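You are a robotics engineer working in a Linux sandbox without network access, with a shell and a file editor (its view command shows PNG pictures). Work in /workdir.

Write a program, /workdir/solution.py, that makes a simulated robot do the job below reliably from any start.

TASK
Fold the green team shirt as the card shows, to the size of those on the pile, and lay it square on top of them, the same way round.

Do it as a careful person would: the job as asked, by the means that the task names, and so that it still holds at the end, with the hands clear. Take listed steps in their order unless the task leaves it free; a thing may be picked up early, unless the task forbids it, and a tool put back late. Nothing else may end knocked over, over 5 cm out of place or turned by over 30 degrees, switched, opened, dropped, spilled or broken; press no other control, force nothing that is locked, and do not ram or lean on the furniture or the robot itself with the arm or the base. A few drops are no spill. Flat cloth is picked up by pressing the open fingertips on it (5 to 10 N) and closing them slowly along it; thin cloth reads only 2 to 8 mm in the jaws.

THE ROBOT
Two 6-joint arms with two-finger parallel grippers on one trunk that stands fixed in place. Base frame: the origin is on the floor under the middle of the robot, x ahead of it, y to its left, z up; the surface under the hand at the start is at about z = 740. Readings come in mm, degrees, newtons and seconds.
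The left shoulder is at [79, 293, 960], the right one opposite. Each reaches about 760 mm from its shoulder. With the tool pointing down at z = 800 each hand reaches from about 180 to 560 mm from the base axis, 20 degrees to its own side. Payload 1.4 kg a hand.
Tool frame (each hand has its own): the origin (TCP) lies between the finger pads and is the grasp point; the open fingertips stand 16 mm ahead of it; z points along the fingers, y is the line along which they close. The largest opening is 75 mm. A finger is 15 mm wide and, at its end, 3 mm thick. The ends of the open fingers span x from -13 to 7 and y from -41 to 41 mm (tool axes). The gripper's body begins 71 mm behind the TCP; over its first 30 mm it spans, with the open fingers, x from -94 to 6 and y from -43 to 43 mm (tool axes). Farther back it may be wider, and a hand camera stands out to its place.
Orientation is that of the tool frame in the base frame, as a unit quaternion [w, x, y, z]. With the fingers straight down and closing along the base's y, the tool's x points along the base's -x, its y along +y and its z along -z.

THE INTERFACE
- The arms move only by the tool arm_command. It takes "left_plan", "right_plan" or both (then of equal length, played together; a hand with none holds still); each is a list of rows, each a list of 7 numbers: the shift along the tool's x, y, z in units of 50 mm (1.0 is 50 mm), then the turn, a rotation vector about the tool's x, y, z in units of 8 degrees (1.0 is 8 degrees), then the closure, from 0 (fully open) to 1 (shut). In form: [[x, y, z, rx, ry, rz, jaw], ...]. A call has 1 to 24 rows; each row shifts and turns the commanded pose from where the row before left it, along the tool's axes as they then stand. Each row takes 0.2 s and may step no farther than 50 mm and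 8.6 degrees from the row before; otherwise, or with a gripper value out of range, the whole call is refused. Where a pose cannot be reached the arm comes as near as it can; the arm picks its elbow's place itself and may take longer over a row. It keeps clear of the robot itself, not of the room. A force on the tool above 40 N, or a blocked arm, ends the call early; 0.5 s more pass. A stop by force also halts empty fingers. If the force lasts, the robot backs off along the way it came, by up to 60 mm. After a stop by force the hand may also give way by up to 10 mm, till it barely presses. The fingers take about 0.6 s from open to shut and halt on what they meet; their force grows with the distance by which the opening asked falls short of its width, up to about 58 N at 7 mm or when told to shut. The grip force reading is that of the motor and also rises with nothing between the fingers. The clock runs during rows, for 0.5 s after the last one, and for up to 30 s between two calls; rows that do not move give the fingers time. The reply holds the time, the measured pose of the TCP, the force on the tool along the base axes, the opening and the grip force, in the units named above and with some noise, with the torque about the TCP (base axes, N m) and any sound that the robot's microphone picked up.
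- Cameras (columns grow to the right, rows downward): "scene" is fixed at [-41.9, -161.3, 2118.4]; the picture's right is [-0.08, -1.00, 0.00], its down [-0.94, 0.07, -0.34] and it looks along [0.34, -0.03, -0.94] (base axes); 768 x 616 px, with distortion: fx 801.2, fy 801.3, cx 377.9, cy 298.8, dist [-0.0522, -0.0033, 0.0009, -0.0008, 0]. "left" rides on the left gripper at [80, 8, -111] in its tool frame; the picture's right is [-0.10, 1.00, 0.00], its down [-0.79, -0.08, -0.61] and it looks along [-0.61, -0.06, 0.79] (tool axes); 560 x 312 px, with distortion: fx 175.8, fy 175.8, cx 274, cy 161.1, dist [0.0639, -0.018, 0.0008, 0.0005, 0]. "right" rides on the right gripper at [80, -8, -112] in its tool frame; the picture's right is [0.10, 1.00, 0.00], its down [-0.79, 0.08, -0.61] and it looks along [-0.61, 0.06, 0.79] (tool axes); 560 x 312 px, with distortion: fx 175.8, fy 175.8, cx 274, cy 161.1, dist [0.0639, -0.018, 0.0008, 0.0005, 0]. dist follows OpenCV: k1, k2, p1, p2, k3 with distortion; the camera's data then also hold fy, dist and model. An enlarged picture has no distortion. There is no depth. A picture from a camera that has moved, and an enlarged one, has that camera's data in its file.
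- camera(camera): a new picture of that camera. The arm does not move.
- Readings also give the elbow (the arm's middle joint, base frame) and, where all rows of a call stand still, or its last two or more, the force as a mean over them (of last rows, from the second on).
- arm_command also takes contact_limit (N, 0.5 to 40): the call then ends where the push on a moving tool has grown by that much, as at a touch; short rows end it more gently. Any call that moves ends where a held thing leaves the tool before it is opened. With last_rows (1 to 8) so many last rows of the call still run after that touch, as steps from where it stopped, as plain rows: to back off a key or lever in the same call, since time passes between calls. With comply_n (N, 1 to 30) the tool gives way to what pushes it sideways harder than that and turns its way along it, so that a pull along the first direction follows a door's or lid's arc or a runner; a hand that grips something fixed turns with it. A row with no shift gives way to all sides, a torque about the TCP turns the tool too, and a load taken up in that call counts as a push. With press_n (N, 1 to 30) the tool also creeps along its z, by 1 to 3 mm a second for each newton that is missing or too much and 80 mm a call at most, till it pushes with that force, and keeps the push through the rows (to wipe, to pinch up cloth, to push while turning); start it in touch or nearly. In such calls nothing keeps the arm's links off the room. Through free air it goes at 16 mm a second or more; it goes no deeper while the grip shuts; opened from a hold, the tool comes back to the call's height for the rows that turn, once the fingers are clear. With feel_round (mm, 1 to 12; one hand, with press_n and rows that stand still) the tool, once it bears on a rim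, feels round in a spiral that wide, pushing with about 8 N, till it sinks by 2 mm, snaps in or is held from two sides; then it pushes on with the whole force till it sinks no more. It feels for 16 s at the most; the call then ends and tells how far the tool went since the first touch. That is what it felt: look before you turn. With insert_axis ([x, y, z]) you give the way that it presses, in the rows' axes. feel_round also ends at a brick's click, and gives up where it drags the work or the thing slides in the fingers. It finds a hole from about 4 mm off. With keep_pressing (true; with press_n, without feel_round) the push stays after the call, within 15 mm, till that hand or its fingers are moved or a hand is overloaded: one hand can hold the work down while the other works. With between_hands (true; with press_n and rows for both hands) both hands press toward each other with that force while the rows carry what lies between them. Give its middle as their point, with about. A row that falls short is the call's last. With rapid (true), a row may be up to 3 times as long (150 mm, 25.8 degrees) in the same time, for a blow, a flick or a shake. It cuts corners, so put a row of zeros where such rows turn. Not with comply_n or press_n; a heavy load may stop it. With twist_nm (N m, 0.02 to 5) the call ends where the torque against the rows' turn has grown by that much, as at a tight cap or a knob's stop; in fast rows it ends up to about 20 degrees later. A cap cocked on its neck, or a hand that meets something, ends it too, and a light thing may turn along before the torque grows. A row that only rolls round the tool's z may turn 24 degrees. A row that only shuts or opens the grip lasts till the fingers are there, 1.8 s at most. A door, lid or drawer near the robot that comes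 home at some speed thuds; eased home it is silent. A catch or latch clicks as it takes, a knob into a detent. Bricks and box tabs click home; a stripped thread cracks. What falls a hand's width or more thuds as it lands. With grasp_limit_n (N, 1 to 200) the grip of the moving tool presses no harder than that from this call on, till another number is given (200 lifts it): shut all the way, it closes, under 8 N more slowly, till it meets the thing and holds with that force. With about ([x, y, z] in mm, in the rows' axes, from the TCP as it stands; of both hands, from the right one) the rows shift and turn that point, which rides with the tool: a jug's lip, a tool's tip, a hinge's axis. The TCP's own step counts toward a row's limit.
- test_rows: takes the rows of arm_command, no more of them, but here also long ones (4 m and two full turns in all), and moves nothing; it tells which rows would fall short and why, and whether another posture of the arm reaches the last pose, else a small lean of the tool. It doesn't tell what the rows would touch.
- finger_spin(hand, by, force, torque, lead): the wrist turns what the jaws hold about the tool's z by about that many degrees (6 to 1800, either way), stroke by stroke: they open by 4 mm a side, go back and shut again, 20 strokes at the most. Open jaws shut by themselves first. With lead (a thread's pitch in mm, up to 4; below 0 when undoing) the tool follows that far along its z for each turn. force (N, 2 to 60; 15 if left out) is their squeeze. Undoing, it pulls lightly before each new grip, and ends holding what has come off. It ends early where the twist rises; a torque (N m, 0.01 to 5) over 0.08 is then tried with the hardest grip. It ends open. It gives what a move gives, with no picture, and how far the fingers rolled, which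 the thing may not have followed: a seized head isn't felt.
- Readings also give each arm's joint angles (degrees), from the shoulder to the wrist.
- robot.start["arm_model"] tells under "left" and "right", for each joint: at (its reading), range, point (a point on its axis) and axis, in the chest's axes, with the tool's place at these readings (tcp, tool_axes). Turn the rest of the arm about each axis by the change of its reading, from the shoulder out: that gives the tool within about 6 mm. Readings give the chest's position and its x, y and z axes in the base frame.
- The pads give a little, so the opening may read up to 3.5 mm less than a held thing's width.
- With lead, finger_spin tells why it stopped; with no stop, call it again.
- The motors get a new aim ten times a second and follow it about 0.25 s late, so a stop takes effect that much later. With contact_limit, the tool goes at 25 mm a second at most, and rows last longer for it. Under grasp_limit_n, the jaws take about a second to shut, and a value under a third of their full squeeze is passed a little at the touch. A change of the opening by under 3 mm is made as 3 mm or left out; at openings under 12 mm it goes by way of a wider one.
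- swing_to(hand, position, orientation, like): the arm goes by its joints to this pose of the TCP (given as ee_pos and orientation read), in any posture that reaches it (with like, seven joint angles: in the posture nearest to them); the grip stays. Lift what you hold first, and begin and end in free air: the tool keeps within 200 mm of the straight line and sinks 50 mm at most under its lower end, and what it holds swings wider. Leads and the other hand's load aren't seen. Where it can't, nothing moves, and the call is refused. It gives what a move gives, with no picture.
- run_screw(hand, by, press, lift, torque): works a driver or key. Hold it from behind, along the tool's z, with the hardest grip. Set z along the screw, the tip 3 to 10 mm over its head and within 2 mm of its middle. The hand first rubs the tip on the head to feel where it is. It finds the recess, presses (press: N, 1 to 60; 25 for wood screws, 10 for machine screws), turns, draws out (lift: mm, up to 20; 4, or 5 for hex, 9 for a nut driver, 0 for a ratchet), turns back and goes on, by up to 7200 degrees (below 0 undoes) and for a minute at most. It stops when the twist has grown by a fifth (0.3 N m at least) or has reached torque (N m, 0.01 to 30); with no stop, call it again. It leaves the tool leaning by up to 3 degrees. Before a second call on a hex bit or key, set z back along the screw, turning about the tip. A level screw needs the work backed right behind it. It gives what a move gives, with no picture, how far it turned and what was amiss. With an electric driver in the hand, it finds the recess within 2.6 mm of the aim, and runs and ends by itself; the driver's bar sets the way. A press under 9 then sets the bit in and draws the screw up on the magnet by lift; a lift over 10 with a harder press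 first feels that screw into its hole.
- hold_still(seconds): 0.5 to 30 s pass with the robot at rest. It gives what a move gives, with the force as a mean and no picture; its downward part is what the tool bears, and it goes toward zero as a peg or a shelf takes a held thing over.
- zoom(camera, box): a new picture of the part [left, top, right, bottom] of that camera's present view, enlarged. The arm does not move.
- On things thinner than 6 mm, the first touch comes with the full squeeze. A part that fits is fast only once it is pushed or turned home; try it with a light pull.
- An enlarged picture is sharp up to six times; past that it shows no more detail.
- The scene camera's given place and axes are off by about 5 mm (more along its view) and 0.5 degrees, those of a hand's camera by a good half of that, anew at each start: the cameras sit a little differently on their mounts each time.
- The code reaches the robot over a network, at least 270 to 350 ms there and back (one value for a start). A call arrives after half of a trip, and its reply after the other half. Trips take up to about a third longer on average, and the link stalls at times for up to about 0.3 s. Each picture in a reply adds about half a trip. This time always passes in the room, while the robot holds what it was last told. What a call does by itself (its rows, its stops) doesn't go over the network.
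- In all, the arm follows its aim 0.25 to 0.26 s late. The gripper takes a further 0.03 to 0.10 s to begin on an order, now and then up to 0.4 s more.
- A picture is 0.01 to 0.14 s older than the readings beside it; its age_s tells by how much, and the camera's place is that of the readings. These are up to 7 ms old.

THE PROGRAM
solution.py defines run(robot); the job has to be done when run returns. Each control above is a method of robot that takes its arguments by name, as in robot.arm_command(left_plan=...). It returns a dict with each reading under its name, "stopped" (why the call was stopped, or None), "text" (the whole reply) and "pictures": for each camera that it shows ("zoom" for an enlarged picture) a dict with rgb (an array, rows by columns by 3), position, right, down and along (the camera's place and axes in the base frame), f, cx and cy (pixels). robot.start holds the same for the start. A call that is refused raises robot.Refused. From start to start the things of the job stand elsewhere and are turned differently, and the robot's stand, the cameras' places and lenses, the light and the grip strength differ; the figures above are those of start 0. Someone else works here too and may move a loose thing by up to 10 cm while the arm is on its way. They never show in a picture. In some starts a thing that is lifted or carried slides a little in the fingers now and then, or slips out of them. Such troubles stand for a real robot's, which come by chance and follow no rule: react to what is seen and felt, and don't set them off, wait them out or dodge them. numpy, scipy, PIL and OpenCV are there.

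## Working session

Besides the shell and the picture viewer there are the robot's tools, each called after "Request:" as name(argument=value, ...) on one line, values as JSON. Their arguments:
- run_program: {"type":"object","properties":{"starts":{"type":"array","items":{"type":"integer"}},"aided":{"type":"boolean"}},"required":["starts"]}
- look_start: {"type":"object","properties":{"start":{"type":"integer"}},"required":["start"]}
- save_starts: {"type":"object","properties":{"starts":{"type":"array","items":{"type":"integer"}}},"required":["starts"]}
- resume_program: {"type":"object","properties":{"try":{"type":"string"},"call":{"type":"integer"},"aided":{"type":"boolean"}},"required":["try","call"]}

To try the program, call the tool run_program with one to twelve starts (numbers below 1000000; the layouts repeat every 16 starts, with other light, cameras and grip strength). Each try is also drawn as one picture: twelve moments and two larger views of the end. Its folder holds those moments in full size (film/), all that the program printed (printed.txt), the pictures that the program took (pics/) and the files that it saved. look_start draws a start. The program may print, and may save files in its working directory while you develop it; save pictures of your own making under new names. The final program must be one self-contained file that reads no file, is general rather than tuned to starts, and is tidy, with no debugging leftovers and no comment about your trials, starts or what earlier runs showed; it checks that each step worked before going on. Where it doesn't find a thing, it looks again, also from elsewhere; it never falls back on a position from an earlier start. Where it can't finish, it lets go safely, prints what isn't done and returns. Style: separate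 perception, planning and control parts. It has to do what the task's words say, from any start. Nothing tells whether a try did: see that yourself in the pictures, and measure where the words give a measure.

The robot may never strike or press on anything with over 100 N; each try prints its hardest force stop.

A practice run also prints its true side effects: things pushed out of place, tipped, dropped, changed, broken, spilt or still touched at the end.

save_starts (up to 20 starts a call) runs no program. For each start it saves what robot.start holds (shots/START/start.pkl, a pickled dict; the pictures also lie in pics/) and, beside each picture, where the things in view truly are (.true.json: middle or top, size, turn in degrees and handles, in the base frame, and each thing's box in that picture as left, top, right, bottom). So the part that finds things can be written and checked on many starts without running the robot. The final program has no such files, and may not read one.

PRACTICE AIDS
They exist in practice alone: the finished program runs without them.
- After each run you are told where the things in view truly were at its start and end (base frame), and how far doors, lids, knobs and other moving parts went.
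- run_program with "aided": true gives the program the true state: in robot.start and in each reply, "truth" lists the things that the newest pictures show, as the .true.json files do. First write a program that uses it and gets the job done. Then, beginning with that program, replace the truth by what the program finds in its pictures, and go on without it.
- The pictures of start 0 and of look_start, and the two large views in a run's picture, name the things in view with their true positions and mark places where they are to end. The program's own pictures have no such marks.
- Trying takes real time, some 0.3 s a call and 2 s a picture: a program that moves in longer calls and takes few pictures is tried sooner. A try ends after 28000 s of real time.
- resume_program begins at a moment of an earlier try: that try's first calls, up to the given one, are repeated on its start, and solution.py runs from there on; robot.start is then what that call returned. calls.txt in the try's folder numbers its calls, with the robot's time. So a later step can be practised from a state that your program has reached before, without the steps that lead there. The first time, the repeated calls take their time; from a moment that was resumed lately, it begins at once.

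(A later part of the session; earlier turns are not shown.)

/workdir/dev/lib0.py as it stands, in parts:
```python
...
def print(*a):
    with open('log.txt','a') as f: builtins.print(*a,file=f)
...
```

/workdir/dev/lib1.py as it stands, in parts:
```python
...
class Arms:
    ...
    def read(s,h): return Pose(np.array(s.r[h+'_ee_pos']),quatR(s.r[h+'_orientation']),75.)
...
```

View /tmp/a.png

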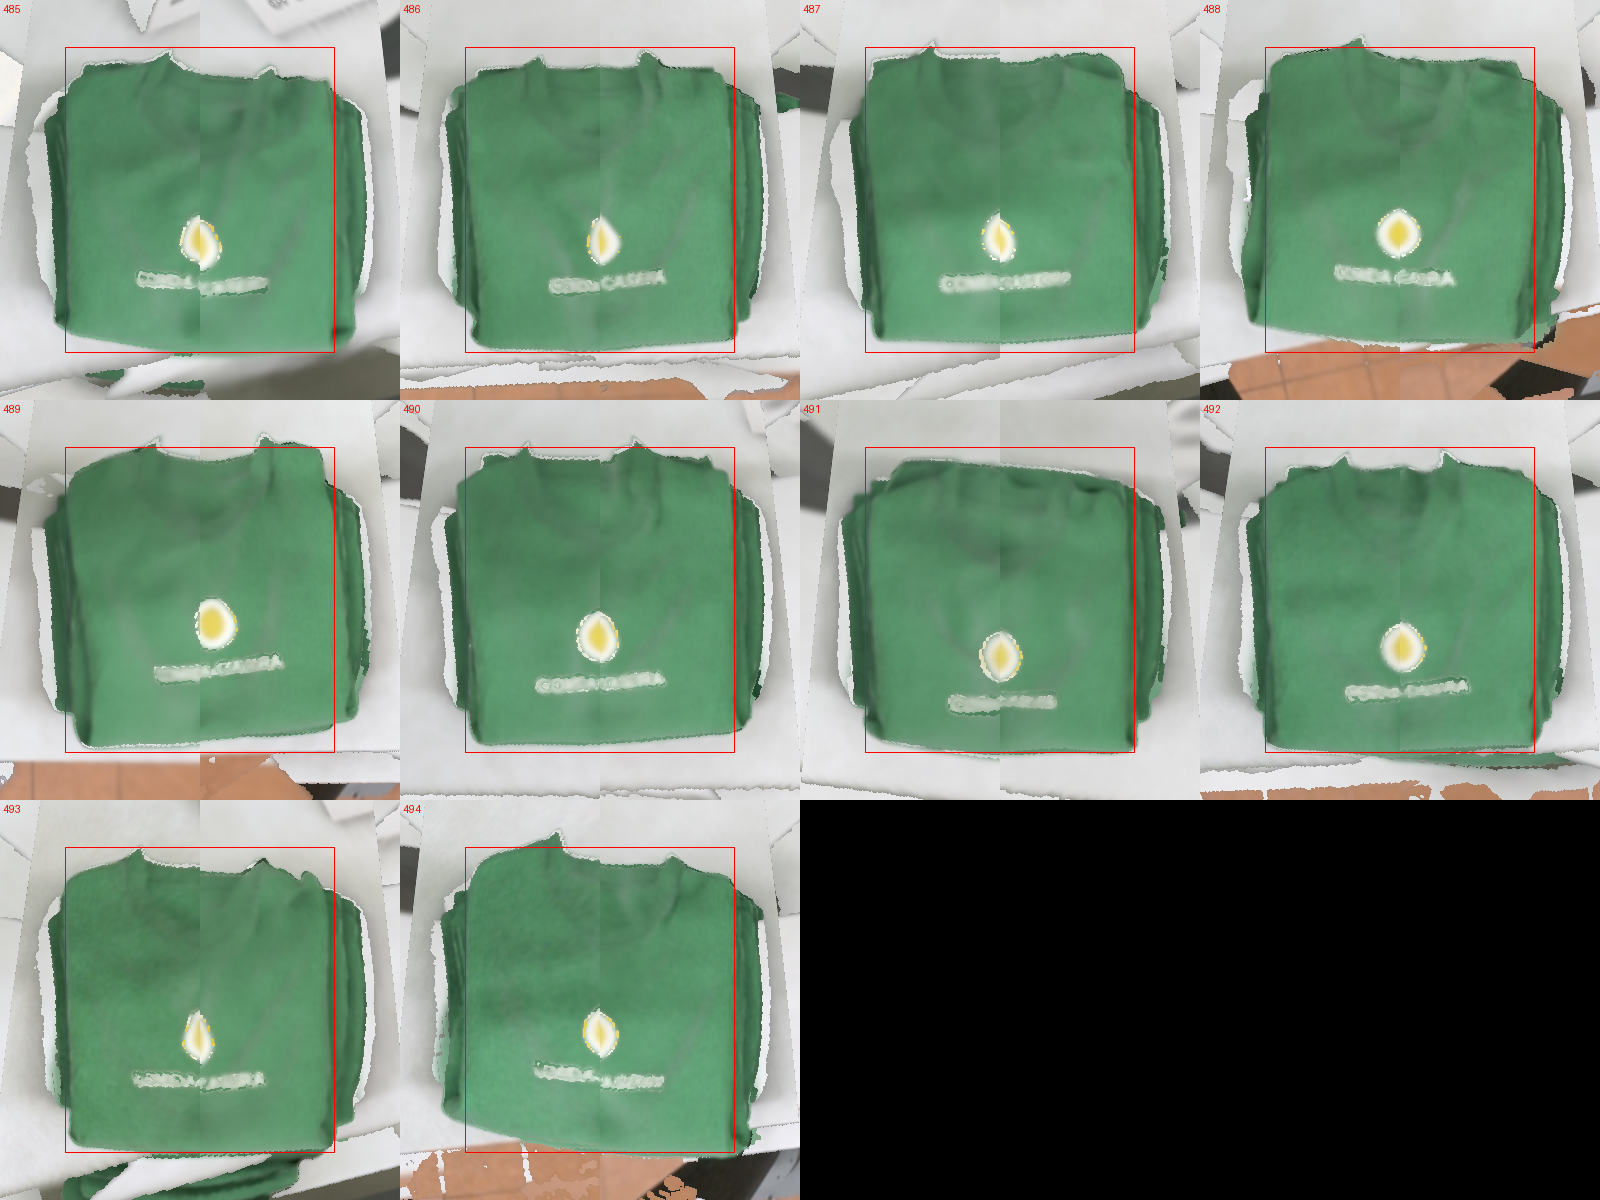

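View /tmp/b.png

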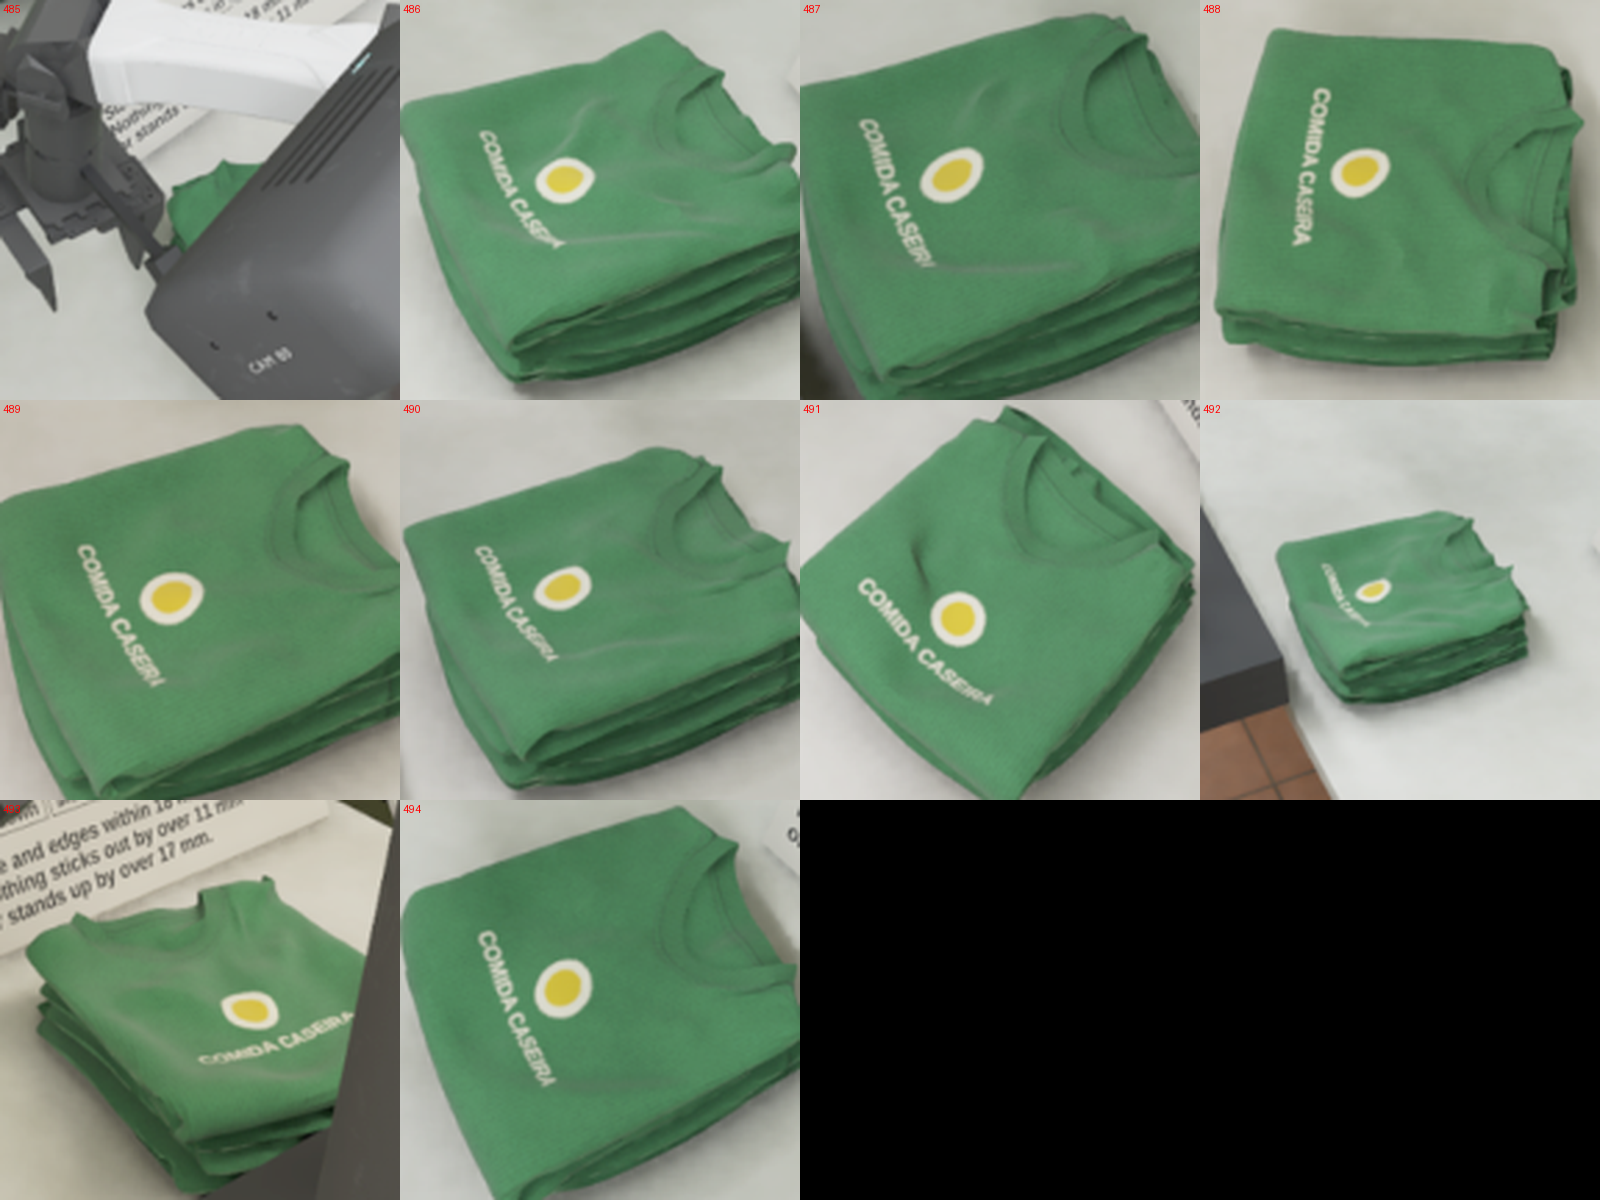

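```bash
cd /workdir && cmp solution.py old/solution042.py && cat src/[a-e]_*.py | cmp - solution.py && echo same; python -c "import ast;ast.parse(open('solution.py').read());print('parses')"; grep -nE "open\(|pickle|truth|imwrite|np\.load|np\.save|start ?[0-9]{2,}|TODO|debug|trial" solution.py; grep -n "^import\|^from\|print(" solution.py; grep -h "Letting go\|Not done" runs/042_start*/printed.txt
```

```text
same
parses
12:import re
13:from collections import namedtuple
14:from contextlib import contextmanager, suppress
15:from itertools import product
17:import cv2
18:import numpy as np
19:from scipy.spatial.transform import Rotation
547:def see_print(view, height):
572:def locate_print(views, height, near, radius, doubt=15.0):
581:        for frame, pixel in see_print(view, height):
1304:            print("Letting go:", trouble)
1383:        mark = locate_print(views, top, near, radius)
1386:            mark = locate_print(views, top, near, radius, doubt=0.5)
1460:    def look_at_print(self, pile, higher):
1477:            if self.find_pile(self.look_at_print(self.pile, 25 * attempt)):
1490:            views = self.look_at_print(pile, 25 * attempt)
1491:            mark = locate_print(views, pile.origin[2] + 25, pile.origin, 180, 6)
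1679:        print("Not done:", fault)
1681:        print("The shirt lies folded on the pile.")
Not done: a corner of the shirt lies about 25 mm off the pile's
```

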